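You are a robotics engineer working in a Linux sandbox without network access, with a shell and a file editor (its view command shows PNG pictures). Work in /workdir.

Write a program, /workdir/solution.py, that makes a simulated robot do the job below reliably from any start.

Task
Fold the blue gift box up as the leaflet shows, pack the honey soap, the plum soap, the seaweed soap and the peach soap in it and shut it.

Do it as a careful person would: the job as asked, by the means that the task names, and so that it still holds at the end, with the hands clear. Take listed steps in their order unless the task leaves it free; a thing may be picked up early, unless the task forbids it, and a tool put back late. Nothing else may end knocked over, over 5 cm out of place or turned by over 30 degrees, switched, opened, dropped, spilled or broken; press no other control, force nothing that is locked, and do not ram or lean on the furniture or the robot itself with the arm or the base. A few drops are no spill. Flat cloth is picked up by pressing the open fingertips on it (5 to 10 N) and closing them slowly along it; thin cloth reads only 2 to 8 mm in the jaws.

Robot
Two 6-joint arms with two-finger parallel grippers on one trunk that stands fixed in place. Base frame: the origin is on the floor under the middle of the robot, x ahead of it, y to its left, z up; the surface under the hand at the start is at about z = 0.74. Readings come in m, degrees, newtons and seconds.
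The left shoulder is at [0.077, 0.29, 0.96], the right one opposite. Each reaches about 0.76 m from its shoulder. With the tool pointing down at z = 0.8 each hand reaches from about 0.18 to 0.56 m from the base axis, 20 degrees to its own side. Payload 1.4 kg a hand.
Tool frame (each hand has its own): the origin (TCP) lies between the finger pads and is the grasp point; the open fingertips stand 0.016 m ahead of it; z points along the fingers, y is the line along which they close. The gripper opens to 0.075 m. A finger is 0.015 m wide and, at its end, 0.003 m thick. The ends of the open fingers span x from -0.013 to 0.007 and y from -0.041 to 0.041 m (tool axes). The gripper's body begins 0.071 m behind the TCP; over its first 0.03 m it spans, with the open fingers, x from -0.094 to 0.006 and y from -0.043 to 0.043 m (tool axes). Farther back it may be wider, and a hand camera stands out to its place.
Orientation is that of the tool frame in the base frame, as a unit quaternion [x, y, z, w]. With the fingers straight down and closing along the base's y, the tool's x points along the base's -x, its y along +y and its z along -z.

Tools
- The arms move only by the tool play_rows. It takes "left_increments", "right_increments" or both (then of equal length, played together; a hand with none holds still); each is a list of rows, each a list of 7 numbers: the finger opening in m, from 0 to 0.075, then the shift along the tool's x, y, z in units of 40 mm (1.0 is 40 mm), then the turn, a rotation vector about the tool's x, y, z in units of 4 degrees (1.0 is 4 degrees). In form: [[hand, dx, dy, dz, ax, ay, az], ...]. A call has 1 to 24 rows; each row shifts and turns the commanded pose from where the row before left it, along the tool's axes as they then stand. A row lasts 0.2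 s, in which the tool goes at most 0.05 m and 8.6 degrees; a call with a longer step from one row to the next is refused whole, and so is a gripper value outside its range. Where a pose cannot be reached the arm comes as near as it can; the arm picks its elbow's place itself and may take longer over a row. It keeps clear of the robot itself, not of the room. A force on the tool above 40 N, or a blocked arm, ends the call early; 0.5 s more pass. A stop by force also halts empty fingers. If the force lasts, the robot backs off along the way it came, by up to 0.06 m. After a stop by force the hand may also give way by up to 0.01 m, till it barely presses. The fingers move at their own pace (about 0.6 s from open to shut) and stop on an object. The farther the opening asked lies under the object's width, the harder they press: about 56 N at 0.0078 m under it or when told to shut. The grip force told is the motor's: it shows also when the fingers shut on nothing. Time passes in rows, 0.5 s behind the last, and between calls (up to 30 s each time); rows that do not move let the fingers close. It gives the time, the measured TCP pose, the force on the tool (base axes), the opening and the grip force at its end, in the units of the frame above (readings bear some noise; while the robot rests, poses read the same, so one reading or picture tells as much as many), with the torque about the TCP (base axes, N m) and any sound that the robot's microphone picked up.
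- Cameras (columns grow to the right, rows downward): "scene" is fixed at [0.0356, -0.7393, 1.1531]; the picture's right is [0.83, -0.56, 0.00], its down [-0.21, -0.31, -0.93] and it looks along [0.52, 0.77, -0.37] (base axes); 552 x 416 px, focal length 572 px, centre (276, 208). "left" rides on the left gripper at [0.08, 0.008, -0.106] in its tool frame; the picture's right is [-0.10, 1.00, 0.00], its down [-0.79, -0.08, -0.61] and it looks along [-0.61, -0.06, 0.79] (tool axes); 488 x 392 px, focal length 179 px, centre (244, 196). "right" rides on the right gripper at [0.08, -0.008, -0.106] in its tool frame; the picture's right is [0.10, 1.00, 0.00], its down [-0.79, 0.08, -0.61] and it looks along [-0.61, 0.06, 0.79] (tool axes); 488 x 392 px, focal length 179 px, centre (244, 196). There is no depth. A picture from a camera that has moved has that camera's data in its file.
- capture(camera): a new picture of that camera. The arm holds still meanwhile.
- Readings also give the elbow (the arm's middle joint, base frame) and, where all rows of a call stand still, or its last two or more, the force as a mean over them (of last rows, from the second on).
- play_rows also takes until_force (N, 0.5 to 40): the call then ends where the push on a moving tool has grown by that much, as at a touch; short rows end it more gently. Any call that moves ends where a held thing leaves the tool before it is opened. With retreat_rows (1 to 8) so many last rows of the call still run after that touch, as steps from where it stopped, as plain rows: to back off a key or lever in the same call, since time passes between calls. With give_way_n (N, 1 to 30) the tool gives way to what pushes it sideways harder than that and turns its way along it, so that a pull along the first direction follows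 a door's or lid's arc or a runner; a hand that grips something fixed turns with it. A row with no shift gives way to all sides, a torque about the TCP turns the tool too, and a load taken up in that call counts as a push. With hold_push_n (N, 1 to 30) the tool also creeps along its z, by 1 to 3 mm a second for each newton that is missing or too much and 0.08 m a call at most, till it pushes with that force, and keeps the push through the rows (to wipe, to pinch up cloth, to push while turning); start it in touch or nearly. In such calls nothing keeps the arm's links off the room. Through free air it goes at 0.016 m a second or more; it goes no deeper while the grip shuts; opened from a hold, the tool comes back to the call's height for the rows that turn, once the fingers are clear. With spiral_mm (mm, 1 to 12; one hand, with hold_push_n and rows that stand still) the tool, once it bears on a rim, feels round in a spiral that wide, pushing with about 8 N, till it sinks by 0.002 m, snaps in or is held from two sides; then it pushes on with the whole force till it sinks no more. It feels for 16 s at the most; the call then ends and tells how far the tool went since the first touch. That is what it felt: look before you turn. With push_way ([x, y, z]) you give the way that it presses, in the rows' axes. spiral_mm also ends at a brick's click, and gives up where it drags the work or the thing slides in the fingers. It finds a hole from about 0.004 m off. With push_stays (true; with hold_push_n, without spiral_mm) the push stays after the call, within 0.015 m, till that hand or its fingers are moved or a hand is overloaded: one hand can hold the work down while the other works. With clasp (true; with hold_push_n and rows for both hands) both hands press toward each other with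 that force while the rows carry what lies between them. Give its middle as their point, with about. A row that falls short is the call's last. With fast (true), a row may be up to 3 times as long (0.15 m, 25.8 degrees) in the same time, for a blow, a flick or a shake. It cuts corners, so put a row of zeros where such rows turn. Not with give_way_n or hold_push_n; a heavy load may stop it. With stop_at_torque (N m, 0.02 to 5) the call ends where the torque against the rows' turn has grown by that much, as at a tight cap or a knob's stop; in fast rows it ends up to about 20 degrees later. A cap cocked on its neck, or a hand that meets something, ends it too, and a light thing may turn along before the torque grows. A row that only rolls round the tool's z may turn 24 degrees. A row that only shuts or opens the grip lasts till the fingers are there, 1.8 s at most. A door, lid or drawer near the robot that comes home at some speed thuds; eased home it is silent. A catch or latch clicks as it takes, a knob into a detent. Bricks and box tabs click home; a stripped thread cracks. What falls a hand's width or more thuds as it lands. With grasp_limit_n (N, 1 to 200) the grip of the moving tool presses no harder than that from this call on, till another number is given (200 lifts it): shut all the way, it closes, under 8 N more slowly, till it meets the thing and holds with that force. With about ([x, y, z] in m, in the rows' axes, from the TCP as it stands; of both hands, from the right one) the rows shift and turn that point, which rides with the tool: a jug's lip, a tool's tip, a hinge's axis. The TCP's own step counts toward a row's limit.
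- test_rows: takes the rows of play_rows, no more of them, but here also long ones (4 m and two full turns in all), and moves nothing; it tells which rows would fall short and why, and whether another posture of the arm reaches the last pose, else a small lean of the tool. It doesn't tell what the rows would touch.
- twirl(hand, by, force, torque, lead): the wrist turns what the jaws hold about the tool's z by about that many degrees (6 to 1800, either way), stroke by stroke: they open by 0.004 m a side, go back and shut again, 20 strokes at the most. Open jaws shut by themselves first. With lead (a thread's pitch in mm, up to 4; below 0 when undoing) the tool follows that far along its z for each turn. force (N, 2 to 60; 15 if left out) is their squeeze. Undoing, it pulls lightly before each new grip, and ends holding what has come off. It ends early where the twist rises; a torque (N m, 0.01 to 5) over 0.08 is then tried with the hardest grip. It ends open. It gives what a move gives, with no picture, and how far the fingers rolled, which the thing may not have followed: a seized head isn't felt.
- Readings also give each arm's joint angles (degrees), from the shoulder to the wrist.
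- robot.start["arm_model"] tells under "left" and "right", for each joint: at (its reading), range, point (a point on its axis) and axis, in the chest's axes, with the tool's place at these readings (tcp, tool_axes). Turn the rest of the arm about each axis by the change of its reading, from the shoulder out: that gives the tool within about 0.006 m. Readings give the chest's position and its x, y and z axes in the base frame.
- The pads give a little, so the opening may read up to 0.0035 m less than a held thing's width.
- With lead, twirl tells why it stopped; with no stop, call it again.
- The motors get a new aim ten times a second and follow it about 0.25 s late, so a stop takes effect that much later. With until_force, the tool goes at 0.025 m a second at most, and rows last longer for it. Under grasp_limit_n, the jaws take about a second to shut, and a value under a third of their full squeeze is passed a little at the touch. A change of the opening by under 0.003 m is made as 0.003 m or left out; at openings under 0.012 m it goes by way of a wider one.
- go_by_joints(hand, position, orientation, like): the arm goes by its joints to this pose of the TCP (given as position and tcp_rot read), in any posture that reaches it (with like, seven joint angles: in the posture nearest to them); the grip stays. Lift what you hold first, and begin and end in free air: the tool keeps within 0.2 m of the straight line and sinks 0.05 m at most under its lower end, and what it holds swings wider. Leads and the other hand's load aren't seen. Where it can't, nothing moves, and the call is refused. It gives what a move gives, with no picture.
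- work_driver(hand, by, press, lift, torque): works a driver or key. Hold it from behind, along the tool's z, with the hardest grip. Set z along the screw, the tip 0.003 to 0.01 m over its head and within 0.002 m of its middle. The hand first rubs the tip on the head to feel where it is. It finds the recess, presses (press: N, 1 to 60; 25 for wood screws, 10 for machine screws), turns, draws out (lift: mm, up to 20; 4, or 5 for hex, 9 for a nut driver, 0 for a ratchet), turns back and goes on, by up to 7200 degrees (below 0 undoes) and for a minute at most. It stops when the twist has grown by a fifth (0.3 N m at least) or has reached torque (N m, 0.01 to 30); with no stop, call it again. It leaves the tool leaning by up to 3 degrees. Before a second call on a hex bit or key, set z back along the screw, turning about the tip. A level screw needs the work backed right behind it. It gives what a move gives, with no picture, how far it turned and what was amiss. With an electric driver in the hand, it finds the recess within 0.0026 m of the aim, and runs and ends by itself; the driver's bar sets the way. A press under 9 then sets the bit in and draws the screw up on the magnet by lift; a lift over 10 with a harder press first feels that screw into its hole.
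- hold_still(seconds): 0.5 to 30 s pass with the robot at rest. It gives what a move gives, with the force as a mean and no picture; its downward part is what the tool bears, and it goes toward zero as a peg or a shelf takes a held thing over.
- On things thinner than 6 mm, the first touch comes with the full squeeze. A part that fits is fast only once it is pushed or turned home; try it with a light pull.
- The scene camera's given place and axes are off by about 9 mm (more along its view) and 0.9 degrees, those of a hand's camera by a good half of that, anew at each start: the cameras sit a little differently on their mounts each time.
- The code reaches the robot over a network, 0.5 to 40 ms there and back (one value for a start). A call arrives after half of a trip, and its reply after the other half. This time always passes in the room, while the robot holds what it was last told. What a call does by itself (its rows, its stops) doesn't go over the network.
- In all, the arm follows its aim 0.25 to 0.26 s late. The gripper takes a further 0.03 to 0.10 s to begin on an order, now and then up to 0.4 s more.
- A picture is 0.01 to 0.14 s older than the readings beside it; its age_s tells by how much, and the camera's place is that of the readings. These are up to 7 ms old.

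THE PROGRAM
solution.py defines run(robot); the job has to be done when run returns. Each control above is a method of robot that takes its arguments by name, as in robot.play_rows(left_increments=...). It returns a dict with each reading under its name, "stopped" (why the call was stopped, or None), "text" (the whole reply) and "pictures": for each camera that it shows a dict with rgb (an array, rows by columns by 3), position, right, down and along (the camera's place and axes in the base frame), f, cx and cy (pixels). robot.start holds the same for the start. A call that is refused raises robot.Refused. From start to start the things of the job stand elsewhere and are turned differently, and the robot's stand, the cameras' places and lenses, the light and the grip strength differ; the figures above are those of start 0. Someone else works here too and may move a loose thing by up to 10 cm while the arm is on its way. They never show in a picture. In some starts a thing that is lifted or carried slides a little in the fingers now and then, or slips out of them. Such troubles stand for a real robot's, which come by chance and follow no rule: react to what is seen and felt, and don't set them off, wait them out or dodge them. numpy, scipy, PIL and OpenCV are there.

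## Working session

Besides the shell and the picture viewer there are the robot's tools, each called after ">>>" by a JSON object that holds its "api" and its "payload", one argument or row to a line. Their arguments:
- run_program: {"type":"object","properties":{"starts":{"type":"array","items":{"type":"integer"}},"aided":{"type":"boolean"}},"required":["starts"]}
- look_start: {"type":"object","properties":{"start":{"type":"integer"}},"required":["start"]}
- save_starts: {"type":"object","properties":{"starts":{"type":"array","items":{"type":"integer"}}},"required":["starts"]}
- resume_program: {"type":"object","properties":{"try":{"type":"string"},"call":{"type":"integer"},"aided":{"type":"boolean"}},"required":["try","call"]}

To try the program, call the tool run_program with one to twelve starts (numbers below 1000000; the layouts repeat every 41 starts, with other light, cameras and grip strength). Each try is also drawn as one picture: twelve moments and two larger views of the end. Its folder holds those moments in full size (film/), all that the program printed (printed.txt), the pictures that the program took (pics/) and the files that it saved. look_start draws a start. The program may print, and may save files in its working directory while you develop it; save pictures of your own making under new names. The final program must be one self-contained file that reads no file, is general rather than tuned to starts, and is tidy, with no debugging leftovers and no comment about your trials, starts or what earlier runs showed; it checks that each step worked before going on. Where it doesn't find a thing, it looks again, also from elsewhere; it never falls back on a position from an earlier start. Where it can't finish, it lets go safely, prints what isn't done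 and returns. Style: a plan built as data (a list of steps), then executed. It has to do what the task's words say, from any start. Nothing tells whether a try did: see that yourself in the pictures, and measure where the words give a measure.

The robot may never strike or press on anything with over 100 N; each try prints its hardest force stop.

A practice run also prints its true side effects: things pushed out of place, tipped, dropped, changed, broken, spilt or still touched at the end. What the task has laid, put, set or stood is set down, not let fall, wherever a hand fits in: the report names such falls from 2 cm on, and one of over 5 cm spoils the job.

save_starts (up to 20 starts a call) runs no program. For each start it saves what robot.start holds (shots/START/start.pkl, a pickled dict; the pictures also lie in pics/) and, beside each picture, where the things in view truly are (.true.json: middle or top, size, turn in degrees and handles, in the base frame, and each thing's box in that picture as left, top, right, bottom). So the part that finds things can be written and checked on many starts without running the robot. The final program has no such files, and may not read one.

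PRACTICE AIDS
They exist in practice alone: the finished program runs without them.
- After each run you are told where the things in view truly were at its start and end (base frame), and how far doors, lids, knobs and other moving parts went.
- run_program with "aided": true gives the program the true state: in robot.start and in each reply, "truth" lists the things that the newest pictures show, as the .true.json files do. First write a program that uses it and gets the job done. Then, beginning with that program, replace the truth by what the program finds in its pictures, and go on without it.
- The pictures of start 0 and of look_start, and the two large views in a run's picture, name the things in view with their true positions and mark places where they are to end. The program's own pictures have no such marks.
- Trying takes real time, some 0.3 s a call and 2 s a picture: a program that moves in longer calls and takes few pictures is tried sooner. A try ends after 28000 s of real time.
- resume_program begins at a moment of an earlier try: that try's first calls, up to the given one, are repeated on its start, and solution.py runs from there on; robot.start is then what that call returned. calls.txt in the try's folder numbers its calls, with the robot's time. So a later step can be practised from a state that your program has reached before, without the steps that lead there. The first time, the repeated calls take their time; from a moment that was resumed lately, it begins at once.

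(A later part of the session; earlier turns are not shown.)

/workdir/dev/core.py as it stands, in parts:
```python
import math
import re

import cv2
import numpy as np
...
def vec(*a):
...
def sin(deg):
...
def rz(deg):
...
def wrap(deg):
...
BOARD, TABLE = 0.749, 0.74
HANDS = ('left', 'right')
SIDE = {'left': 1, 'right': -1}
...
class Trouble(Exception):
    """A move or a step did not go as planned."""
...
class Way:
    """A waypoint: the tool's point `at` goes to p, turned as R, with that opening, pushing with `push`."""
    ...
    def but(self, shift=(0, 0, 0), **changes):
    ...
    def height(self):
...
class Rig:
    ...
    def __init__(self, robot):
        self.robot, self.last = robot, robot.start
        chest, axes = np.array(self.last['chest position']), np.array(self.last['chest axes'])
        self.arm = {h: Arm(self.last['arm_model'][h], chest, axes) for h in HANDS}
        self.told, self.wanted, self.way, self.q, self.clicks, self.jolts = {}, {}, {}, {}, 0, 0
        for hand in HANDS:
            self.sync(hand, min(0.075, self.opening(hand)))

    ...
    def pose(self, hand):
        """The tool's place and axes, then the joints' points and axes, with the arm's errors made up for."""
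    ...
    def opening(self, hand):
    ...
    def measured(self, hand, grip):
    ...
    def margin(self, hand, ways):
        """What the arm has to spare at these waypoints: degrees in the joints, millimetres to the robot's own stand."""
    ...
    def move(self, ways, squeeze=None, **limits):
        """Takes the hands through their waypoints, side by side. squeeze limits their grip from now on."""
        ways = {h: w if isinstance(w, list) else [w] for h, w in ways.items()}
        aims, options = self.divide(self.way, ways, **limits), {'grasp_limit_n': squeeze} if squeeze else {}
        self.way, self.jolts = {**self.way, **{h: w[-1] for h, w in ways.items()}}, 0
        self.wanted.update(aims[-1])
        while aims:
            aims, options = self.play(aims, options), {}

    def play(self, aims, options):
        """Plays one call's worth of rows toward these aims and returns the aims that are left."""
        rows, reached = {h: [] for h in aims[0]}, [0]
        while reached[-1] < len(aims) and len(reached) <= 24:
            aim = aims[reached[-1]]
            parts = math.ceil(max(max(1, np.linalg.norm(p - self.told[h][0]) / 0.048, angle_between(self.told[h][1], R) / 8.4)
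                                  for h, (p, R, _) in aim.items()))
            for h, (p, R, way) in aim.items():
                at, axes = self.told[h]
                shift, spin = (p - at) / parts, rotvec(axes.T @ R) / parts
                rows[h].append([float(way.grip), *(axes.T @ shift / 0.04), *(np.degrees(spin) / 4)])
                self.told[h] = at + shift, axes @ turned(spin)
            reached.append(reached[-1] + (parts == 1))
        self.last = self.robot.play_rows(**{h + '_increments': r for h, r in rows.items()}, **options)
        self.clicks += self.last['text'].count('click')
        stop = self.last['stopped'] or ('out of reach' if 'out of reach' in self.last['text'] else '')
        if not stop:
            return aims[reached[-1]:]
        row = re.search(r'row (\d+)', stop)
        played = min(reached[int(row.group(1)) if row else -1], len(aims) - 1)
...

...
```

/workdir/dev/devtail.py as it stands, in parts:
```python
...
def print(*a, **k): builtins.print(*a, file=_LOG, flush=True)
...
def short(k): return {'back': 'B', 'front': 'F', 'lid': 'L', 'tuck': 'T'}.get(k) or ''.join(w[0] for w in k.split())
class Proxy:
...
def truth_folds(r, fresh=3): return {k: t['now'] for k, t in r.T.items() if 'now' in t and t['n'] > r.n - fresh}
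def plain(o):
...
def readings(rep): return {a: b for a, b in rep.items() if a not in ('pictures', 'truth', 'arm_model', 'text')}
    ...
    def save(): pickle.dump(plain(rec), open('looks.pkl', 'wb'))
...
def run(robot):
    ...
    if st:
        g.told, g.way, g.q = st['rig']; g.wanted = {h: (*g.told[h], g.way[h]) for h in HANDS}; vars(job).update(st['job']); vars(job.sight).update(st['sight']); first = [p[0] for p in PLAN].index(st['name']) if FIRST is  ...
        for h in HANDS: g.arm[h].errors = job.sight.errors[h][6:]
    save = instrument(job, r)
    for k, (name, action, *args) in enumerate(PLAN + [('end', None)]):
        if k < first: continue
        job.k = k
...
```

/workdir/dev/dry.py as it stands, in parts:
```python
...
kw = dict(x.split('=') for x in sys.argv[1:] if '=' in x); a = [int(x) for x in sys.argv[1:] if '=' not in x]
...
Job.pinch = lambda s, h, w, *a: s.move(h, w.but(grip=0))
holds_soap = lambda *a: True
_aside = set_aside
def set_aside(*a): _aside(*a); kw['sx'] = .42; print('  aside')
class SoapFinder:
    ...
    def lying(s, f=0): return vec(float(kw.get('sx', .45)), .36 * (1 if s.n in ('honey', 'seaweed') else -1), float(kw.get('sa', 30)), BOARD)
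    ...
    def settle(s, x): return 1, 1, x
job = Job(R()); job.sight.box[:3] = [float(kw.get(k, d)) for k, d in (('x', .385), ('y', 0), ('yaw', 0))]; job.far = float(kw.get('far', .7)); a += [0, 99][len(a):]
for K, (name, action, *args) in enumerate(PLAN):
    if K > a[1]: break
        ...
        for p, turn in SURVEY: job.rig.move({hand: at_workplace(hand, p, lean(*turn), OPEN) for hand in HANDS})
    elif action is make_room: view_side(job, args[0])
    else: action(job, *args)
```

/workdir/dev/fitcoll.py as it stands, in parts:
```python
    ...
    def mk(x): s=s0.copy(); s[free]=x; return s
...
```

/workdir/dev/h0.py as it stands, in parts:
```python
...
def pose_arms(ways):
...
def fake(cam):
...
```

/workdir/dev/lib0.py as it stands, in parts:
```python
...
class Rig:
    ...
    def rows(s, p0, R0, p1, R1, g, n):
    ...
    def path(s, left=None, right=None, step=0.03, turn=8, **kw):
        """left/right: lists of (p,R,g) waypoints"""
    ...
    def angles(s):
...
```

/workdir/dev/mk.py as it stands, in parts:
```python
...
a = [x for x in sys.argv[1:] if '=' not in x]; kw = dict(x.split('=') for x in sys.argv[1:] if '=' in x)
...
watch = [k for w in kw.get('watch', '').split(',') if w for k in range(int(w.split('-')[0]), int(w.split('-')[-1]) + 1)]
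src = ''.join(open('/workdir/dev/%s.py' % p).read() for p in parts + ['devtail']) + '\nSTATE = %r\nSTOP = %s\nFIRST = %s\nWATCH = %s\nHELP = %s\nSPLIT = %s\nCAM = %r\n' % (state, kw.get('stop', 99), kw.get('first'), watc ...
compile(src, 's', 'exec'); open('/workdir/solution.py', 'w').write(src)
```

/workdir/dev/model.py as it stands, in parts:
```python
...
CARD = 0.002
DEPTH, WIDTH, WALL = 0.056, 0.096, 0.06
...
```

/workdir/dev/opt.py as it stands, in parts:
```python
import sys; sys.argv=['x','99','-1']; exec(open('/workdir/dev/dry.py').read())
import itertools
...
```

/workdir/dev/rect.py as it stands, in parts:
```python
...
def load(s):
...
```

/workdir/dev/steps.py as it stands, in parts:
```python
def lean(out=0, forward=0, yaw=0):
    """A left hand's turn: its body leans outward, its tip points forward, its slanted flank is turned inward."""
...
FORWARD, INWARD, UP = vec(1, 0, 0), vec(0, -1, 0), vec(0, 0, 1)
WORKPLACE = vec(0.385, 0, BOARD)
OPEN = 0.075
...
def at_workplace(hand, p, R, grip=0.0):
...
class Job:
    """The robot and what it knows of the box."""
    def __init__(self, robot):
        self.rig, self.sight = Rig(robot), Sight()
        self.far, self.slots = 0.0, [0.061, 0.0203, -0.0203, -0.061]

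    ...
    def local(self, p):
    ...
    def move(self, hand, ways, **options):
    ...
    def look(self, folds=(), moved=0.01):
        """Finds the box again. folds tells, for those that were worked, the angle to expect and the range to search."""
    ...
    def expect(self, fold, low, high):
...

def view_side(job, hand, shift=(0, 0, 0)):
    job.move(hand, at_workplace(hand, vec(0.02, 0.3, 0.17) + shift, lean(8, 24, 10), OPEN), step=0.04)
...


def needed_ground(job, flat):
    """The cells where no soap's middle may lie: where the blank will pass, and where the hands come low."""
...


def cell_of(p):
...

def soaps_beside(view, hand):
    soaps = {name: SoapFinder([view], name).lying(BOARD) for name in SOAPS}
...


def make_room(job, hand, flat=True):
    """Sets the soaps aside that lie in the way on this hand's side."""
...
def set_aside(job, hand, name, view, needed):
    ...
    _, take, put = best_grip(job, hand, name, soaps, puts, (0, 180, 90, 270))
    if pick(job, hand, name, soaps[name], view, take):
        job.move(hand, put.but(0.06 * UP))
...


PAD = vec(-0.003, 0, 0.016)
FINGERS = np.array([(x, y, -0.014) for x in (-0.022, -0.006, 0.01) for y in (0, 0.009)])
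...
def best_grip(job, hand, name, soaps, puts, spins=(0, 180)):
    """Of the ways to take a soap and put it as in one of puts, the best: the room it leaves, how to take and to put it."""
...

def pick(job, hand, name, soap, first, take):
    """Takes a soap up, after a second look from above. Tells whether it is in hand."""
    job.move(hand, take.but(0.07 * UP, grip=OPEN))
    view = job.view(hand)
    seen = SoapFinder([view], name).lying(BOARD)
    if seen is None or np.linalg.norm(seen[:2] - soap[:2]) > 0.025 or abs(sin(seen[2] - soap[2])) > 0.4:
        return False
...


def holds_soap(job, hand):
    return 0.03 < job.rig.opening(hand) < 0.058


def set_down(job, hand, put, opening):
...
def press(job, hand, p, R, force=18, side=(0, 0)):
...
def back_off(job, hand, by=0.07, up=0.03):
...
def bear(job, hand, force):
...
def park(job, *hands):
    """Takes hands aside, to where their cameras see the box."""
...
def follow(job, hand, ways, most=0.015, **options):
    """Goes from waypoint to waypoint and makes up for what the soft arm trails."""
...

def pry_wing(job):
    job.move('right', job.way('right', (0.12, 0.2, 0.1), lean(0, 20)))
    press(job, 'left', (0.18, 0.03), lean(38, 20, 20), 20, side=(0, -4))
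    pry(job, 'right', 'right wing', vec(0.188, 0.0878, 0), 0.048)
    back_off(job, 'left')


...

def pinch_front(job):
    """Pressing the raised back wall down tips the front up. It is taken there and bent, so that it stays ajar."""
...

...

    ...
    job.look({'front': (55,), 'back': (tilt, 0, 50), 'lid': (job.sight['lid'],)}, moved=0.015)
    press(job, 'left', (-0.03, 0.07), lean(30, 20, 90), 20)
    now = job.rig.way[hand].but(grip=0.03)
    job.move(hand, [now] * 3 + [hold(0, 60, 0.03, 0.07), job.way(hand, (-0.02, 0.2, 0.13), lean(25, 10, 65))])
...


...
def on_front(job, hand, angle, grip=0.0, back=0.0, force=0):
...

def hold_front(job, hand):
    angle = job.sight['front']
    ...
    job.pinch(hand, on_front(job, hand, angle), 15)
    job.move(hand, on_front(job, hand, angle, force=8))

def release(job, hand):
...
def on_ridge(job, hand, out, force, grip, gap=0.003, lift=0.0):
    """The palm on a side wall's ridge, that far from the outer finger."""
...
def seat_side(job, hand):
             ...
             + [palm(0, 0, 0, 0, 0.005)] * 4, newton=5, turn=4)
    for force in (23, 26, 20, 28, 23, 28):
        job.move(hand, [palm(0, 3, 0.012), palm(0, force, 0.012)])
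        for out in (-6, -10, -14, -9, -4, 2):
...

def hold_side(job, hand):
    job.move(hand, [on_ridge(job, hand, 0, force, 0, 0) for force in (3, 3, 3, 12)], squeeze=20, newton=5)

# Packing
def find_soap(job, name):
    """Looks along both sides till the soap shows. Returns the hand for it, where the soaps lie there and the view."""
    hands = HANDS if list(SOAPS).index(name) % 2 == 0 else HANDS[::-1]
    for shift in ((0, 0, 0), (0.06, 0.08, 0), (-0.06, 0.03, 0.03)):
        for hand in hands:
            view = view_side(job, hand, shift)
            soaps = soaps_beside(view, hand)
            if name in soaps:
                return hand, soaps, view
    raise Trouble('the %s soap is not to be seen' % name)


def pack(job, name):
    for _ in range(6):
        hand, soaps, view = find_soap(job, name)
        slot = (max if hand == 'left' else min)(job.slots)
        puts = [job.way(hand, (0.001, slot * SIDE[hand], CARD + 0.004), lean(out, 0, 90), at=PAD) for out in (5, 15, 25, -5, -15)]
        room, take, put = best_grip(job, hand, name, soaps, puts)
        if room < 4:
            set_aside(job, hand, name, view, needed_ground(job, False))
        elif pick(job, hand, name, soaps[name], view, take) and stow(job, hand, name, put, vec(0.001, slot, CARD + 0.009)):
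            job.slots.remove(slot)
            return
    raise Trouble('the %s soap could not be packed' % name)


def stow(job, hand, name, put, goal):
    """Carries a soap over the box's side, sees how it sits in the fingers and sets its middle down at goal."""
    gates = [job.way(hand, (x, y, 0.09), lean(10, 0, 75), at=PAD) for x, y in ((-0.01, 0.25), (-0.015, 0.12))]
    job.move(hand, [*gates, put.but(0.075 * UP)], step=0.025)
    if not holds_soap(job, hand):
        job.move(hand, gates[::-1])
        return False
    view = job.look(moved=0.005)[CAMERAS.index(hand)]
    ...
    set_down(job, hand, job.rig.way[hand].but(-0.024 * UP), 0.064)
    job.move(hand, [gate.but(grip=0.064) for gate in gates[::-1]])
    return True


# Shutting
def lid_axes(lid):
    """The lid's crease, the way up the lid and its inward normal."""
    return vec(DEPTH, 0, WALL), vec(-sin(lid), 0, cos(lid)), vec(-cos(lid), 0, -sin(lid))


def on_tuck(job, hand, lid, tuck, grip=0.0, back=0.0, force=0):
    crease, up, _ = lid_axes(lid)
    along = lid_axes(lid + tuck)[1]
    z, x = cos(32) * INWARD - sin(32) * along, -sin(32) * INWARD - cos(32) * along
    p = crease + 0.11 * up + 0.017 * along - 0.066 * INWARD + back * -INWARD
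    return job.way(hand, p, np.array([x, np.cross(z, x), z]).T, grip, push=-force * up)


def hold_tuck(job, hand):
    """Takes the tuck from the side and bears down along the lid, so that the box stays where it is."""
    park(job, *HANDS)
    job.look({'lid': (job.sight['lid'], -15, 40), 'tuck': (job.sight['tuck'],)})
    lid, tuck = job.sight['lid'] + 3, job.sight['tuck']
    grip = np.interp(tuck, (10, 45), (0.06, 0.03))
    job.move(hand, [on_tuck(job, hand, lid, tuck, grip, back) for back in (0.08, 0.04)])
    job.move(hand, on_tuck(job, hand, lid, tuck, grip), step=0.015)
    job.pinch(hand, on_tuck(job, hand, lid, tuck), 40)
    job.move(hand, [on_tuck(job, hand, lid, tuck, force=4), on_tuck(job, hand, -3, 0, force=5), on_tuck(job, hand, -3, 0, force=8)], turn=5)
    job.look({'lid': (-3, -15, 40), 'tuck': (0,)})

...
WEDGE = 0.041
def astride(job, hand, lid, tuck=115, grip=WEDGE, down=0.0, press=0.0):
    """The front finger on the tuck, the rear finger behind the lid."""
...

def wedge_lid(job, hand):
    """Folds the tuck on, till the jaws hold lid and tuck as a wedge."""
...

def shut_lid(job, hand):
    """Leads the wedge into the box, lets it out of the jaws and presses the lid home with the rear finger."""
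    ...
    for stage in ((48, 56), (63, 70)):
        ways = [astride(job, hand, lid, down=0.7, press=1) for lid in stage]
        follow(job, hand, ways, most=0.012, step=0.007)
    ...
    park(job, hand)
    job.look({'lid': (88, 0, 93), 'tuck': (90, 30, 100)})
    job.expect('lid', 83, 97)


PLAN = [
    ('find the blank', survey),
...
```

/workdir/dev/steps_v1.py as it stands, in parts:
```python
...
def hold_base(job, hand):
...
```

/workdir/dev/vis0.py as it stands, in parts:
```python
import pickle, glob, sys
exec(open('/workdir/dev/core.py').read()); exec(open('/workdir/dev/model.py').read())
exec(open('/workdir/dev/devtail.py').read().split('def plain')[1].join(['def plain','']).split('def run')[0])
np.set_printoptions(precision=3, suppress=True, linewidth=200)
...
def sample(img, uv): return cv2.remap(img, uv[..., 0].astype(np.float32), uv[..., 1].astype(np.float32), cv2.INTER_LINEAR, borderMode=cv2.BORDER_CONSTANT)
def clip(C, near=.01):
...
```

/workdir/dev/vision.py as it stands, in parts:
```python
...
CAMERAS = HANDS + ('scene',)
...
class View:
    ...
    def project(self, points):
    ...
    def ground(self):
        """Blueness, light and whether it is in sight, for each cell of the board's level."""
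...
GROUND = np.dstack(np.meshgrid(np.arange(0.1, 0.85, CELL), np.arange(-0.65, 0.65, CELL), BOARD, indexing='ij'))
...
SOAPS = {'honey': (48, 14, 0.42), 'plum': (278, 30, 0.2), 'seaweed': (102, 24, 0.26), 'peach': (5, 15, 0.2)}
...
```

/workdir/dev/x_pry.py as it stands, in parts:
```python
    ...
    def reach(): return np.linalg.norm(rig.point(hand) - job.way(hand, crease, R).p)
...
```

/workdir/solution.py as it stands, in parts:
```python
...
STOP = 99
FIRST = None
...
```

```bash
cd /workdir && dev/L 092 42 46 | cut -c1-150
```

```text
== 092_start16
STEP 42 take the tuck over #436
  m#437 take_tuck:1440 r [ 25 -15 202] e[-5 -1  1] F[0 0 0] g55.4/0.0 
  m#438 follow:982 r [ 25 -15 189] e[-3  1  4] F[ 0  0 -1] g55.4/0.0 
  m#439 follow:982 r [ 27 -15 174] e[-4  0  6] F[ 1  1 -4] g55.4/0.3 
STEP 43 let go #439
  m#442 bear:969 l [ 45  66 173] e[1 1 3] F[0 0 0] g1.0/52.8 ri=90.1 rt=89.2 F=89.5 rw=89.3 B=90.8 L=-2.8 T=82.2 lo=89.6 lt=85.9 li=93.4 lw=88.5 box [
  m#445 free_tuck:1409 l [ 27 146 179] e[0 0 2] F[0 0 0] g14.1/0.0  box [0.38, 0.008] 1.0 
  m#448 park:975 l [ 51 237 160] e[-2  2  0] F[0 0 0] g0.0/7.0 ro=89.6 box [0.38, 0.008] 1.0 
STEP 44 wedge #448
  m#451 follow:982 r [ 21 -15 171] e[-3  0 -3] F[ 0  0 -2] g49.3/0.1 L=-0.3 T=101.4 box [0.38, 0.008] 1.0 
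  m#454 follow:982 r [ 20 -15 165] e[-4  1 -2] F[ 0  0 -2] g45.4/0.3 L=1.2 T=107.9 box [0.38, 0.008] 1.0 
  m#457 follow:982 r [ 14 -16 156] e[-3  2 -1] F[ 1  0 -2] g41.6/0.4 L=6.2 T=118.6 box [0.38, 0.008] 1.0 
  m#460 follow:982 r [  3 -17 147] e[ 1  0 -3] F[ 0  0 -1] g37.8/0.7 L=7.6 T=124.5 box [0.38, 0.008] 1.0 
  m#463 follow:982 r [-12 -16 139] e[ 6  0 -1] F[ 0 -1 -2] g41.0/1.2 L=12.8 T=122.4 box [0.38, 0.008] 1.0 
  m#466 follow:982 r [-24 -15 130] e[9 1 2] F[-1  0 -3] g41.0/1.3 L=20.3 T=121.3 box [0.38, 0.008] 1.0 
  m#469 follow:982 r [-33 -16 121] e[8 1 4] F[-1  0 -3] g41.0/2.2 L=27.5 T=118.7 box [0.38, 0.008] 1.0 
  m#472 follow:982 r [-40 -16 109] e[5 3 4] F[ 0  0 -2] g41.3/2.2 L=38.6 T=116.0 box [0.38, 0.008] 1.0 
  L#475 t684 wedge_lid:1449 (384 1 -0.4) [ 4.4 -7.2 -1.4] q0.77/618 L=34 T=115
STEP 45 shut the lid #475
  m#478 follow:982 r [-38 -15  99] e[0 3 3] F[ 1  0 -2] g41.0/1.7 rfe=89.5 L=45.4 box [0.38, 0.008] 1.0 
  m#481 follow:982 r [-43 -18  83] e[-1  5  4] F[ 1  0 -3] g41.0/1.4 L=54.2 T=117.0 box [0.38, 0.008] 1.0 
  m#484 follow:982 r [-45 -15  73] e[-1  3  4] F[ 2  1 -4] g41.0/0.9 L=59.8 box [0.38, 0.008] 1.0 
  m#487 follow:982 r [-46 -17  57] e[-2  5  4] F[ 3  1 -4] g41.0/1.6 L=68.4 T=116.0 box [0.38, 0.008] 1.0 
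  m#490 shut_lid:1464 r [-15 -15  87] e[0 1 1] F[-1  0 -2] g60.5/0.8 F=88.7 L=71.3 T=102.2 box [0.379, 0.006] 1.0 
  m#493 shut_lid:1465 r [-20 -15  62] e[0 2 2] F[ 1  0 -6] g60.5/0.1 L=91.1 T=88.5 box [0.379, 0.006] 1.0 
  m#496 shut_lid:1466 r [-20 -15 142] e[-1 -2 -1] F[0 0 0] g60.5/0.0  box [0.379, 0.006] 1.0 
  m#499 park:975 r [  52 -240  160] e[-1  3  1] F[0 0 0] g0.0/41.1  box [0.379, 0.006] 1.0 
  L#502 t700 shut_lid:1468 (380 0 0.3) [ 1.3 -5.9 -0.7] q0.81/420 L=89 T=98 !T 98/88
DONE 46 t700
```

```bash
cd /workdir; dev/L 087_start12 33 33 | head -12 | cut -c1-140; python - <<'E'
from PIL import Image
import glob
fs=['runs/087_start12/v%d.png'%k for k in (352,362,364)]
import os
print(sorted(int(f.split('/v')[1][:-4]) for f in glob.glob('runs/087_start12/v3[4-6]?.png')))
ims=[Image.open(f) for f in fs if os.path.exists(f)]
W=Image.new('RGB',(488*len(ims),392))
for i,m in enumerate(ims): W.paste(m,(488*i,0))
W.save('v/a.png')
E
```

```text
== 087_start12
STEP 33 pack the plum soap #352
  m#353 view_side:841 r [  38 -310  170] e[ 2 -1  1] F[0 0 0] g75.0/0 
  m#355 view_side:841 l [-14 288 170] e[ 1  0 -2] F[0 0 1] g74.8/0 
  m#357 view_side:841 r [ 105 -384  170] e[-1  1  1] F[ 0  0 -1] g75.0/0 
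  m#359 view_side:841 l [ 39 373 170] e[-1  0 -1] F[0 0 0] g74.8/0 
  m#361 view_side:841 r [ -19 -345  200] e[ 3 -1  2] F[ 0  0 -1] g75.0/0 
  m#363 pick:924 r [-145 -194   74] e[0 0 0] F[0 0 0] g75.0/0 
  m#365 view_side:841 r [  38 -310  170] e[-3  0 -2] F[0 0 0] g75.0/0 
  m#367 view_side:841 l [-14 288 170] e[ 0  0 -1] F[0 0 0] g74.8/0 
  m#369 view_side:841 r [ 105 -384  170] e[-1  1  1] F[0 0 0] g75.0/0 
  m#371 view_side:841 l [ 39 373 170] e[-1  1 -1] F[0 0 0] g74.8/0 
[345, 346, 347, 354, 356, 358, 360, 362, 364, 366, 368]
```

View /workdir/v/a.png

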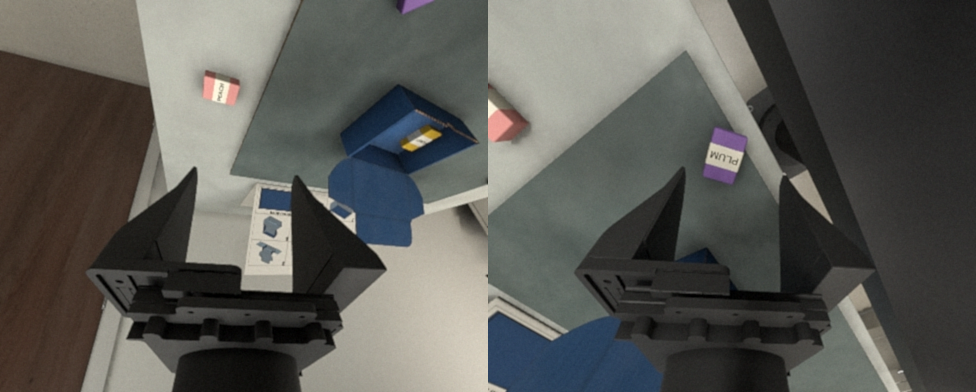

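```bash
cd /workdir && ls shots | tr '\n' ' '; python - <<'E'
import json,glob,numpy as np
P=[]
for d in sorted(glob.glob('shots/*'),key=lambda d:int(d.split('/')[1])):
    T={}
    for f in glob.glob(d+'/**/*.true.json',recursive=True):
        j=json.load(open(f)); j=j if isinstance(j,list) else j.get('things') or list(j.values())[0]
        for t in j: T[t['name']]=t
    print(d[6:],*['%s(%.2f %.2f%s)'%(k[:2],*t['centre'][:2],'' if t['centre'][2]>.755 else ' T') for k,t in sorted(T.items()) if 'soap' in k], 'board', [T[k]['centre'][:2] for k in T if 'board' in k], [T[k]['size'] for k in T if 'board' in k] if d[6:] in '01' else '')
E
```

```text
0 1 10 11 12 13 14 15 16 17 18 19 2 20 21 22 23 24 25 26 27 28 29 3 4 5 6 7 8 9 0 ho(0.44 0.27) pe(0.56 -0.28) pl(0.53 -0.39) se(0.42 0.33) board [] []
1 ho(0.33 0.34) pe(0.44 -0.28) pl(0.53 -0.33) se(0.39 0.41) board [] []
2 ho(0.58 0.41) pe(0.54 -0.26) pl(0.60 -0.14) se(0.50 0.47) board [[0.528, 0.09]] 
3 ho(0.56 0.45) pe(0.56 -0.23) pl(0.41 -0.30) se(0.36 0.35) board [] 
4 ho(0.30 0.28) pe(0.53 -0.34) pl(0.40 -0.44) se(0.33 0.20) board [[0.478, -0.06]] 
5 ho(0.56 0.35) pe(0.52 -0.29) pl(0.31 -0.20) se(0.38 0.46) board [] 
6 ho(0.37 0.48) pe(0.51 -0.23) pl(0.37 -0.28) se(0.57 0.39) board [[0.478, 0.09]] 
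7 ho(0.31 0.36) pe(0.51 -0.38) pl(0.32 -0.34) se(0.50 0.35) board [] 
8 ho(0.62 0.27) pe(0.60 -0.22) pl(0.42 -0.22) se(0.46 0.39) board [] 
9 ho(0.59 0.25) pe(0.39 -0.23) pl(0.59 -0.20) se(0.57 0.38) board [[0.528, 0.04]] 
10 ho(0.57 0.33) pe(0.28 -0.16) pl(0.34 -0.27) se(0.33 0.36) board [] 
11 ho(0.34 0.46) pe(0.61 -0.19) pl(0.56 -0.12) se(0.50 0.54) board [[0.528, 0.14]] 
12 ho(0.44 0.34) pe(0.36 -0.18) pl(0.23 -0.18) se(0.45 0.52) board [] 
13 ho(0.34 0.28) pe(0.57 -0.28) pl(0.37 -0.30) se(0.55 0.27) board [] 
14 ho(0.35 0.38) pe(0.26 -0.35) pl(0.47 -0.29) se(0.51 0.21) board [] 
15 ho(0.41 0.20) pe(0.42 -0.42) pl(0.44 -0.33) se(0.39 0.31) board [] 
16 ho(0.46 0.41) pe(0.45 -0.31) pl(0.28 -0.22) se(0.34 0.31) board [[0.478, 0.04]] 
17 ho(0.57 0.37) pe(0.37 -0.25) pl(0.60 -0.21) se(0.34 0.29) board [] 
18 ho(0.41 0.42) pe(0.55 -0.18) pl(0.30 -0.26) se(0.52 0.34) board [] 
19 ho(0.37 0.34) pe(0.42 -0.27) pl(0.62 -0.28) se(0.52 0.30) board [[0.528, 0.04]] 
20 ho(0.52 0.26) pe(0.46 -0.37) pl(0.34 -0.40) se(0.44 0.38) board [] 
21 ho(0.44 0.33) pe(0.49 -0.20) pl(0.24 -0.12) se(0.42 0.48) board [] 
22 ho(0.26 0.19) pe(0.41 -0.37) pl(0.30 -0.34) se(0.47 0.39) board [] 
23 ho(0.58 0.37) pe(0.50 -0.27) pl(0.37 -0.32) se(0.49 0.33) board [[0.528, -0.01]] 
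24 ho(0.39 0.28) pe(0.46 -0.41) pl(0.53 -0.29) se(0.31 0.31) board [[0.478, -0.06]] 
25 ho(0.34 0.24) pe(0.44 -0.28) pl(0.57 -0.16) se(0.37 0.36) board [[0.528, 0.04]] 
26 ho(0.26 0.41) pe(0.52 -0.19) pl(0.39 -0.14) se(0.50 0.38) board [[0.431, 0.111]] 
27 ho(0.38 0.34) pe(0.34 -0.31) pl(0.44 -0.32) se(0.45 0.30) board [[0.378, 0.04]] 
28 ho(0.51 0.36) pe(0.48 -0.21) pl(0.29 -0.34) se(0.45 0.24) board [] 
29 ho(0.34 0.28) pe(0.36 -0.23) pl(0.62 -0.19) se(0.36 0.40) board [] 
```

```bash
cd /workdir && cat > /tmp/a.py <<'E'
exec(open('/workdir/dev/h0.py').read())
C=[((0.02, 0.3, 0.17),(8,24,10)),((-0.07,0.28,0.15),(5,0,10)),((-0.05,0.27,0.16),(0,0,0)),((0.09,0.3,0.16),(0,30,-20)),((0.08,0.2,0.19),(15,30,30))]
maps=[]
for p,t in C:
    w=at_workplace('left',p,lean(*t),OPEN); pose_arms({'left':w,'right':at_workplace('right',(0.05, 0.24, 0.16), lean(10, 20, 12))}); v=fake('left')
    print(p,t,round(rig.margin('left',[w])),v.p)
    m=[]
    for x in np.arange(.72,.16,-.04):
        row=''
        for y in np.arange(.64,0,-.03):
            P=np.array([[x+a,y+b,.76] for a in (-.025,.025) for b in (-.025,.025)]); px=v.project(P); ok=v.sample(px[None])[0,:,2].min()>.99
            row+=str(min(9,int(np.sqrt(cv2.contourArea(cv2.convexHull(px.astype(np.float32))))/5))) if ok else '.'
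        m.append(row)
    maps.append(m)
for x,*r in zip(np.arange(.72,.16,-.04),*maps): print('%.2f'%x,*r,sep='  ')
E
python /tmp/a.py
```

```text
(0.02, 0.3, 0.17) (8, 24, 10) 47 [0.288 0.337 0.996]
(-0.07, 0.28, 0.15) (5, 0, 10) 27 [0.24  0.311 1.019]
(-0.05, 0.27, 0.16) (0, 0, 0) 24 [0.257 0.277 1.031]
(0.09, 0.3, 0.16) (0, 30, -20) 56 [0.349 0.28  0.977]
(0.08, 0.2, 0.19) (15, 30, 30) 53 [0.356 0.275 0.999]
0.72  3333332.....222222....  ......................  ......................  ........22233333333333  .......655444333332222
0.68  4333333.....22222.....  33....................  ...........22222......  22.......3333333333344  ........66554443333322
0.64  .4444333....33322.....  .4...........32222....  ...........33333......  3333.....3334444444444  .........7665544433332
0.60  ..5444444...33333.....  .44..........33332....  3..........3333.......  3333444444444455555555  ..........876555444333
0.56  ...5555544444433....33  ..444........3333.....  44.........3333.......  444444555555556666667.  ............7765544443
0.52  ...7666555554444443333  ..555.......4333......  4444.......4444.......  55555566666677778888..  .............877655444
0.48  ....887766665555444444  ...5555.....4444......  44444......4444.......  ...677778888999.......  ...............8766554
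0.44  .....99988776666555544  ...66665....444.......  .555555....5544.....44  .....99999............  ................987665
0.40  .........9998877766655  ....77666...555......4  ..666655....555...5555  ......................  ..................9876
0.36  ..............99887776  ....88777766665....444  ...7666666666666666655  ......................  ....................98
0.32  ..................9...  .....99888777666655555  ....877777777777776666  ......................  ......................
0.28  ......................  ......9999988777666655  .....99998888888888777  ......................  ......................
0.24  ......................  ...........99988877766  ............999999999.  ......................  ......................
0.20  ......................  ...............9988877  ......................  ......................  ......................
```

```bash
cd /workdir && cp dev/steps.py dev/steps_v2.py && python - <<'E'
p='dev/steps.py'; s=open(p).read()
def sub(a,b,n=1):
    global s
    assert s.count(a)>=1,a
    assert n!=1 or s.count(a)==1,a
    s=s.replace(a,b)
def between(a,b,new):
    global s
    i=s.index(a); j=s.index(b,i) if b else len(s); s=s[:i]+new+s[j:]
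sub("self.far, self.slots = 0.0, [0.061, 0.0203, -0.0203, -0.061]","self.far, self.slots, self.taken = 0.0, [0.061, 0.0203, -0.0203, -0.061], {}")
between("def view_side","def needed_ground",'''BESIDE = [((0.08, 0.31, 0.17), (0, 30, 0)), ((0.02, 0.31, 0.17), (0, 17, 0)), ((-0.06, 0.29, 0.15), (0, -4, 0))]
ELSEWHERE = [((0.08, 0.43, 0.17), (0, 30, 0)), ((-0.03, 0.43, 0.17), (0, 5, 0)), ((0.0, 0.24, 0.19), (12, 30, 30)), ((-0.04, 0.06, 0.13), (10, 0, 75))]


def look_for_soaps(job, hand, places=BESIDE):
    """Looks about with this hand. Returns where the soaps lie that show, and the views."""
    views = []
    for p, turn in places:
        job.move(hand, at_workplace(hand, p, lean(*turn), OPEN), step=0.04)
        views.append(job.view(hand))
    if places is ELSEWHERE:
        job.move(hand, at_workplace(hand, (-0.04, 0.27, 0.15), lean(0, 0, 50), OPEN))
    return soaps_in(views), views


def soaps_in(views):
    soaps = {name: SoapFinder(views, name).lying(BOARD) for name in SOAPS}
    return {name: x for name, x in soaps.items() if x is not None}


''')
between("def soaps_beside","PAD = vec",'''def make_room(job, hand):
    """Sets the soaps aside that lie in the way on this hand's side."""
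    needed = needed_ground(job, True)
    for _ in range(6):
        soaps, views = look_for_soaps(job, hand)
        name = next((name for name, x in soaps.items() if x[1] * SIDE[hand] > 0 and needed[cell_of(x)]), None)
        if name is None:
            return park(job, hand)
        set_aside(job, hand, name, soaps, views, needed)
    raise Trouble('the soaps could not be set aside')


def set_aside(job, hand, name, soaps, views, needed):
    """Takes a soap to an even, free spot within easy reach."""
    def unevenness(view):
        (_, light, free), patch = view.ground(), np.ones((19, 19))
        return 0.2 * np.clip(cv2.dilate(light, patch) - cv2.erode(light, patch) - 0.15, 0, 0.5) + 0.3 * (free < 0.99)

    cost = np.linalg.norm(GROUND[..., :2] - (0.42, 0.3 * SIDE[hand]), axis=2) + np.min([unevenness(view) for view in views], 0)
    cost += cv2.dilate(needed.astype(np.float32), np.ones((7, 7)))
    for other in soaps.keys() - {name}:
        cost += np.linalg.norm(GROUND[..., :2] - soaps[other][:2], axis=2) < 0.095
    spot = GROUND[np.unravel_index(cost.argmin(), cost.shape)]
    puts = [Way(spot + 0.004 * UP, rz(-yaw * SIDE[hand]) @ lean(0, tilt), at=PAD) for yaw in (0, 70) for tilt in (0, 15, 30, -15)]
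    put = pick(job, hand, name, soaps, views, puts, (0, 180, 90, 270))
    if put:
        job.move(hand, put.but(0.06 * UP))
        if holds_soap(job, hand):
            set_down(job, hand, put.but((TABLE - BOARD) * UP), job.taken[hand].grip)


''')
between("def pick(","def holds_soap",'''def pick(job, hand, name, soaps, views, puts, spins=(0, 180)):
    """Takes a soap up, after a closer look from above. Tells how to put it, or None if it is not in hand."""
    for _ in range(3):
        soap, (room, take, put) = soaps.pop(name), best_grip(job, hand, name, soaps, puts, spins)
        if room < 0:
            return None
        job.move(hand, take.but(0.07 * UP, grip=OPEN))
        view = job.view(hand)
        seen = SoapFinder([view], name).lying(BOARD)
        if seen is None:
            return None
        if np.linalg.norm(seen[:2] - soap[:2]) < 0.02 and abs(sin(seen[2] - soap[2])) < 0.3:
            break
        soaps, views = {**soaps, name: seen}, [view]
    else:
        return None
    finder = SoapFinder(views + [view], name)
    seen[3] = max((BOARD, TABLE), key=lambda floor: finder.settle(vec(*seen[:3], floor))[0])
    seen = SoapFinder([view], name).settle(seen)[2]
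    take = take.but(p=vec(*seen[:2], seen[3] + 0.004), R=rz(wrap(2 * (seen[2] - soap[2])) / 2) @ take.R)
    follow(job, hand, [take.but(0.035 * UP), take])
    take = job.taken[hand] = job.rig.way[hand]
    job.move(hand, [take.but(grip=0)] * 6, squeeze=15)
    job.move(hand, take.but(0.07 * UP, grip=0), step=0.015)
    return put if holds_soap(job, hand) else None


'''.replace("soaps.pop(name)","soaps[name]").replace("        if room < 0:\n            return None\n","").replace("(room, take, put)","(_, take, put)"))
sub("    return 0.03 < job.rig.opening(hand) < 0.058","    return job.rig.way[hand].grip == 0 and 0.03 < job.rig.opening(hand) < 0.058")
between("def find_soap","def stow",'''def find_soap(job, name):
    """Looks along both sides till the soap shows. Returns the hand for it, where the soaps lie there and the views."""
    hands = HANDS if list(SOAPS).index(name) % 2 == 0 else HANDS[::-1]
    for places in (BESIDE, ELSEWHERE):
        for hand in hands:
            soaps, views = look_for_soaps(job, hand, places)
            if name in soaps:
                return 'left' if soaps[name][1] > 0 else 'right', soaps, views
    raise Trouble('the %s soap is not to be seen' % name)


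def in_box(job, soap):
    return soap is not None and (abs(job.local(vec(*soap[:2], BOARD))[:2]) < (DEPTH, WIDTH)).all()


def pack(job, name):
    for _ in range(7):
        hand, soaps, views = find_soap(job, name)
        soap, slot = soaps[name], (max if hand == 'left' else min)(job.slots)
        puts = [job.way(hand, (0.001, slot * SIDE[hand], CARD + 0.004), lean(out, 0, 90), at=PAD) for out in (5, 15, 25, -5, -15)]
        if in_box(job, soap):
            pass
        elif best_grip(job, hand, name, soaps, puts)[0] < 4:
            set_aside(job, hand, name, soaps, views, needed_ground(job, False))
        elif put := pick(job, hand, name, soaps, views, puts):
            soap = stow(job, hand, name, put, vec(0.001, slot, CARD + 0.009))
        if in_box(job, soap):
            return job.slots.remove(min(job.slots, key=lambda y: abs(y - job.local(vec(*soap[:2], BOARD))[1])))
    raise Trouble('the %s soap could not be packed' % name)


''')
sub('sees how it sits in the fingers and sets its middle down at goal."""','sees how it sits in the fingers and sets its middle down at goal. Tells where it lies."""')
sub('''        job.move(hand, gates[::-1])
        return False''','''        job.move(hand, gates[::-1])
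        return None''')
sub('''    job.move(hand, [gate.but(grip=0.064) for gate in gates[::-1]])
    return True''','''    view = job.view(hand)
    job.move(hand, [gate.but(grip=0.064) for gate in gates[::-1]])
    return SoapFinder([view], name).lying(BOARD + CARD)''')
# pry: skip when lifted; fold_back's holder
sub('''def pry_wing(job):
''','''def pry_wing(job):
    if job.sight['right wing'] > 17:
        return
''')
sub('''    press(job, 'left', (-0.03, 0.07), lean(30, 20, 90), 20)
''','''    hold_base(job)
''')
sub('''def pinch_front(job):''','''def hold_base(job):
    press(job, 'left', (-0.03, 0.07), lean(30, 20, 90), 20)


def pinch_front(job):''')
sub('''    for force in (23, 26, 20, 28, 23, 28):
''','''    if not 0.004 < job.rig.opening(hand) < 0.02:
        raise Trouble('the %s wall is not doubled between the fingers' % hand)
    for force in (23, 26, 20, 28, 23, 28):
''')
sub('''def hold_side(job, hand):
''','''def straddle_side(job, hand):
    way = on_ridge(job, hand, 0, 0, 0.025, 0.0125, 0.003)
    job.move(hand, way.but(0.02 * UP - 0.08 * way.R[:, 2]))
    job.move(hand, way, step=0.012)


def hold_side(job, hand):
''')
sub('''# Shutting
''','''# Shutting
def square_up(job):
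    """Slides the box by its front wall to where both hands reach the tuck."""
    hand, goal = 'left', WORKPLACE + 0.003 * FORWARD
    for _ in range(3):
        origin, axes = job.sight.pose()
        if abs(wrap(job.sight.box[2])) < 3.5 and np.linalg.norm(origin - goal) < 0.015:
            return
        hold_front(job, hand, 0)
        now = job.rig.way[hand]
        follow(job, hand, [now.but(p=goal + axes.T @ (now.p - origin), R=axes.T @ now.R)] * 2, step=0.006, turn=2)
        job.sight.box[:3] = *goal[:2], 0
        release(job, hand)


''')
sub("def hold_front(job, hand):","def hold_front(job, hand, force=8):")
sub("job.move(hand, on_front(job, hand, angle, force=8))","job.move(hand, on_front(job, hand, angle, force=force))")
sub('''    job.look({'lid': (job.sight['lid'], -15, 40), 'tuck': (job.sight['tuck'],)})
    lid, tuck = job.sight['lid'] + 3, job.sight['tuck']
''','''    job.look({'lid': (job.sight['lid'], -15, 40), 'tuck': (job.sight['tuck'],)})
    lid = max(job.sight['lid'] + 3, -9)
    tuck = min(job.sight['tuck'], 72 - lid)
''')
sub('''    job.move(hand, [on_tuck(job, hand, lid, tuck, force=4), on_tuck(job, hand, -3, 0, force=5), on_tuck(job, hand, -3, 0, force=8)], turn=5)
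''','''    job.move(hand, [on_tuck(job, hand, *angles, force=np.interp(angles[0], (10, 30), (5, 1))) for angles in np.linspace((lid, tuck), (-3, 0), 4)]
             + [on_tuck(job, hand, -3, 0, force=8)], turn=5)
''')
between("def wedge_lid","def shut_lid",'''WEDGING = [(-1, 89, 0.049, 2.3), (1, 99, 0.045, 2.5), (6, 107, WEDGE, 2.5), (14, 111, WEDGE, 2.5, 0.2), (22, 113, WEDGE, 2.5, 0.7),
           (28, 114, WEDGE, 2.4, 1.1), (33, 115, WEDGE, 1.9, 1.2), (40, 115, WEDGE, 1.2, 1.1)]


def wedge_lid(job, hand):
    """Folds the tuck on, till the jaws hold lid and tuck as a wedge that is sharp enough to pass the front wall."""
    follow(job, hand, [astride(job, hand, *stage) for stage in WEDGING], most=0.012, step=0.007)
    for narrower in (0.004, 0.008, None):
        job.look({'lid': (38, 15, 55), 'tuck': (112, 80, 135)}, moved=0.005)
        job.expect('lid', 26, 55)
        if job.sight['tuck'] > 107 or not narrower:
            break
        job.move(hand, [astride(job, hand, 40, grip=WEDGE - narrower, down=2, press=1)] * 2)
    job.expect('tuck', 107, 140)


''')
sub("        ways = [astride(job, hand, lid, down=0.7, press=1) for lid in stage]","        ways = [astride(job, hand, lid, grip=job.rig.way[hand].grip, down=0.7, press=1) for lid in stage]")
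sub("    job.look({'lid': (88, 0, 93), 'tuck': (90, 30, 100)})\n    job.expect('lid', 83, 97)","    job.look({'lid': (88, 0, 93), 'tuck': (90,)})\n    job.expect('lid', 81, 99)")
between("PLAN = [",None,'''# The plan
def let_go(job):
    """Frees the working hand, then the holding one, and takes both aside. A soap goes back to where it was taken."""
    for hand in sorted(HANDS, key=lambda hand: hand not in job.rig.working):
        try:
            if hand in job.taken and holds_soap(job, hand):
                now, take = job.rig.way[hand].but(push=(0, 0, 0)), job.taken[hand]
                job.move(hand, [now.but((BOARD + 0.09 - now.p[2]) * UP), take.but(0.09 * UP, grip=0)])
                set_down(job, hand, take.but(grip=0), take.grip)
            bear(job, hand, 0)
            job.move(hand, [job.rig.way[hand].but(grip=min(OPEN, job.rig.opening(hand) + 0.018))] * 3)
            back_off(job, hand, 0.06, 0.03)
        except Trouble as trouble:
            print('While letting go, %s.' % trouble)
        try:
            now = job.rig.way[hand]
            job.move(hand, now.but(max(0, 0.1 - now.height()) * UP))
            park(job, hand)
        except Trouble as trouble:
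            print('While going aside, %s.' % trouble)


def review(job, *folds):
    """Finds the box anew, and how these folds stand."""
    job.look({fold: (job.sight[fold], -60 if fold.endswith(('ear', 'wing')) else -12, 121) for fold in folds}, moved=0.02)


def side_wall(hand):
    return [hand + ' ' + part for part in ('outer', 'top', 'inner')]


# What to do, its actions, and the actions that come first when it has to be tried again.
Step = namedtuple('Step', 'name actions again')
PLAN = [
    Step('find the blank', [(survey,)], []),
    Step('make room', [(make_room, 'left'), (make_room, 'right')], [(review,)]),
    Step('slide the blank into place', [(slide,)], [(review,)]),
    Step('lift the right inner wall', [(pry_side, 'right')], [(review,), (slide, False)]),
    Step('lift the left inner wall', [(pry_side, 'left')], [(review,), (slide, False)]),
    Step('lift the back wall', [(pry_wing,), (raise_back,)], [(review, 'back', 'lid', 'right wing')]),
    Step('lift the front wall', [(pinch_front,)], [(review, 'back', 'lid', 'front')]),
    Step('fold the back wall up', [(fold_back,)], [(review, 'back', 'lid', 'front'), (hold_base,)]),
    Step('fold the front wall up', [(slide, False), (fold_front,)], [(review, 'back', 'front', 'left front ear', 'right front ear')]),
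    Step('fold the right front ear in', [(hold_front, 'left'), (fold_ear, 'right', 'front')], [(review, 'front', 'right front ear')]),
    Step('fold the right back ear in', [(fold_ear, 'right', 'back')], [(review, 'back', 'right back ear'), (hold_front, 'left')]),
    Step('fold the left front ear in', [(hold_front, 'right'), (release, 'left'), (fold_ear, 'left', 'front')],
         [(review, 'front', 'left front ear')]),
    Step('fold the left back ear in', [(fold_ear, 'left', 'back')], [(review, 'back', 'left back ear'), (hold_front, 'right')]),
    Step('roll and lock the right wall',
         [(hold_ear, 'left'), (release, 'right'), (flatten_wing, 'right'), (roll_side, 'right'), (meet_ridge, 'right'), (seat_side, 'right')],
         [(review, 'back', 'lid', 'right wing', *side_wall('right')), (hold_front, 'right')]),
    Step('roll and lock the left wall',
         [(hold_side, 'right'), (release, 'left'), (roll_side, 'left'), (meet_ridge, 'left'), (release, 'right'), (seat_side, 'left')],
         [(review, 'lid', *side_wall('left')), (straddle_side, 'right')]),
    Step('let go of the box', [(release, 'left'), (square_up,)], [(review,)]),
    *(Step('pack the %s soap' % name, [(pack, name)], [(review,)]) for name in SOAPS),
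    Step('fold the wings and the tuck, and shut the lid',
         [(square_up,), (hold_tuck, 'right'), (fold_wing, 'left'), (free_tuck, 'right'),
          (hold_tuck, 'left'), (fold_wing, 'right'), (fold_tuck, 'left'), (take_tuck, 'right'), (free_tuck, 'left'),
          (wedge_lid, 'right'), (shut_lid, 'right')],
         [(review, 'lid', 'tuck', 'left wing', 'right wing')]),
]


def carry_out(job, step):
    """Tries a step, up to four times. Tells whether it worked."""
    for actions in [step.actions] + [step.again + step.actions] * 3:
        try:
            for action, *arguments in actions:
                action(job, *arguments)
            return True
        except Trouble as trouble:
            print('Trying to %s, %s.' % (step.name, trouble))
            let_go(job)
    return False


def run(robot):
    job = Job(robot)
    for done, step in enumerate(PLAN):
        if not carry_out(job, step):
            print('Not done: %s.' % '; '.join(step.name for step in PLAN[done:]))
            return
    print('The box is folded, packed and shut.')
''')
open(p,'w').write(s)

p='dev/core.py'; s=open(p).read()
sub("import re\n","import re\nfrom collections import namedtuple\n")
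sub("        self.told, self.wanted, self.way, self.q, self.clicks, self.jolts = {}, {}, {}, {}, 0, 0\n","        self.told, self.wanted, self.way, self.q = {}, {}, {}, {}\n        self.working, self.clicks, self.jolts = HANDS, 0, 0\n")
sub("        self.way, self.jolts = {**self.way, **{h: w[-1] for h, w in ways.items()}}, 0","        self.way, self.working, self.jolts = {**self.way, **{h: w[-1] for h, w in ways.items()}}, tuple(ways), 0")
sub("        rows, reached = {h: [] for h in aims[0]}, [0]","        rows, reached, before = {h: [] for h in aims[0]}, [0], dict(self.told)")
sub('''        self.last = self.robot.play_rows(**{h + '_increments': r for h, r in rows.items()}, **options)
''','''        try:
            self.last = self.robot.play_rows(**{h + '_increments': r for h, r in rows.items()}, **options)
        except self.robot.Refused as refusal:
            self.told, self.way = before, {h: self.measured(h, self.way[h].grip) for h in HANDS}
            raise Trouble('a move was refused: %s' % refusal)
''')
open(p,'w').write(s)
E
grep -n "def slide" -A16 dev/steps.py | head -5; grep -h "^STEP 10" -A8 runs/087*/log.txt | grep -c "L#.*slide"; grep -h "fold_back.*B=" runs/087*/log.txt | cut -c1-120
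```

```text
130:def slide(job, flat=True):
131-    """Slides and turns the box to the workplace under two fingertips."""
132-    for attempt in range(9):
133-        places = course(job, flat)
134-        (origin, yaw), goal = places[0], places[-1][0]
1
  L#154 t245 fold_back:1104 (386 1 1.9) [-12.6   2.1   0.9] q0.89/1100 B=58 L=-14 F=43 rw=42
  L#191 t274 fold_back:1104 (387 -2 2.4) [10.1  1.9  0.4] q0.91/1215 B=64 L=-11 F=42 rw=43
  L#157 t249 fold_back:1104 (404 5 -3.4) [7.7 3.7 0.6] q0.91/1291 B=69 L=-13 F=41 rw=39
  L#176 t262 fold_back:1104 (391 1 1.1) [ 1.6 -6.3 -0.9] q0.87/1170 B=61 L=-8 F=41 rw=43
  L#166 t238 fold_back:1104 (396 -2 -3.3) [ 4.3  0.4 -0.3] q0.91/1234 B=67 L=-12 F=42 rw=44
  L#146 t229 fold_back:1104 (337 9 -1.0) [-8.   1.7  0. ] q0.93/961 B=65 L=-16 F=42 rw=38
  L#230 t341 fold_back:1104 (377 -19 4.8) [-0.9 -3.4 -0.2] q0.91/1187 B=67 L=-13 F=41 rw=42
  L#221 t307 fold_back:1104 (384 2 -0.7) [ 6.2 -0.1  0.3] q0.89/1228 B=57 L=-13 F=43 rw=41
```

```bash
cd /workdir && sed -i 's/\[(review,), (slide, False)\])/[(review,), (slide,)])/' dev/steps.py && python - <<'E'
p='dev/devtail.py'; s=open(p).read()
i=s.index("; first = [p[0]"); j=s.index("\n",i); s=s[:i]+"; first = st['k'] if FIRST is None else FIRST"+s[j:]
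i=s.index("    for k, (name, action, *args) in enumerate(PLAN")
s=s[:i]+'''    class Stop(BaseException): pass
    skipping = [first > 0]
    def wrapped(k, action, again=False):
        def call(job, *args):
            if skipping[0] and k < first: return
            skipping[0] = False; job.k = k
            if not again and k not in states:
                states[k] = plain(dict(n=r.n, k=k, last={**readings(g.last), 'text': ''}, model=r.start['arm_model'], T=r.T, rig=(g.told, g.way, g.q), sight=vars(job.sight), job={a: b for a, b in vars(job).items() if a not in ('rig', 'sight', 'look', 'view')}))
                pickle.dump(states, open('states.pkl', 'wb')); save()
            if k >= STOP: raise Stop
            print('STEP', k, '+' * again + action.__name__, *args, '#%d' % r.n)
            try: action(job, *args)
            except Exception as e:
                print('FAILED', repr(e), ''.join(traceback.format_exc().splitlines(True)[1:-1]) if not isinstance(e, Trouble) else [(f.name, f.lineno) for f in traceback.extract_tb(e.__traceback__)[1:-1]][:2])
                if not isinstance(e, Trouble): raise Stop
                if r.T or not RETRY:
                    for c in CAMERAS: job.view(c)
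                    print('  END #%d' % r.n, ' '.join('%s=%.0f' % (short(a), v) for a, v in truth_folds(r).items() if abs(v) > 1), r.T and [r.T['box'][a] for a in ('centre', 'yaw', 'tilt')]); save()
                if RETRY: raise
                raise Stop
            if k in FORCE: FORCE.remove(k); raise Trouble('forced')
            if action is survey: print('  far %.3f' % job.far, *[job.sight.errors[h][6:].round(1) for h in HANDS])
            if action is pack and r.T:
                t, b = r.T[args[0] + ' soap'], r.T['box']; print('  soap', ((vec(*t['centre']) - vec(*b['centre'][:2], BOARD)) @ rz(b['yaw'] + 90) * 1000).round(), wrap(2 * (t['yaw'] - b['yaw'] - 90)) / 2, t['tilt'])
        return call
    k = 0
    try:
        for step in PLAN:
            dev = Step(step.name, [(wrapped(k + i, a[0]), *a[1:]) for i, a in enumerate(step.actions)], [(wrapped(k, a[0], True), *a[1:]) for a in step.again]); k += len(step.actions)
            if not carry_out(job, dev): print('GAVE UP', step.name); break
        else: print('DONE all t%.0f #%d' % (g.last['t'], r.n))
    except Stop: print('DONE', job.k, 't%.0f' % g.last['t'])
    save()
'''
open(p,'w').write(s)
p='dev/mk.py'; s=open(p).read()
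s=s.replace("compile(src,","src += 'RETRY = %s\\nFORCE = [%s]\\n' % (kw.get('retry', 1), kw.get('force', ''))\ncompile(src,").replace("kw.get('help', 1)","kw.get('help', 0)"); open(p,'w').write(s)
p='dev/dry.py'; s=open(p).read()
s=s.replace("for K, (name, action, *args) in enumerate(PLAN):","for K, (name, action, *args) in enumerate([(a[0].__name__, *a) for st in PLAN for a in st.actions]):").replace("view_side(job, args[0])","look_for_soaps(job, args[0]); park(job, args[0])")
s=s.replace("holds_soap = lambda *a: True","holds_soap = lambda *a: True\n_stow = stow\ndef stow(*a): _stow(*a); return vec(*(job.sight.pose()[0] + a[-1])[:2], 0, BOARD)")
s=s.replace("    else: action(job, *args)","    else: action(job, *args)\n    if K == 33 and 'else' in kw: look_for_soaps(job, 'left', ELSEWHERE); straddle_side(job, 'right'); park(job, 'right')")
open(p,'w').write(s)
p='dev/S'; s=open(p).read(); s=s.replace("'RETRY'","'GAVE','While'"); open(p,'w').write(s)
E
python dev/dry.py 0 3; python dev/dry.py 31 47 else=1 yaw=-6 x=.40
```

```text
0 survey
1 make_room
2 make_room
3 slideTraceback (most recent call last):
  File "/workdir/dev/dry.py", line 91, in <module>
    else: action(job, *args)
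          ~~~~~~^^^^^^^^^^^^
  File "<string>", line 1313, in seat_side
Trouble: the right wall is not doubled between the fingers
```

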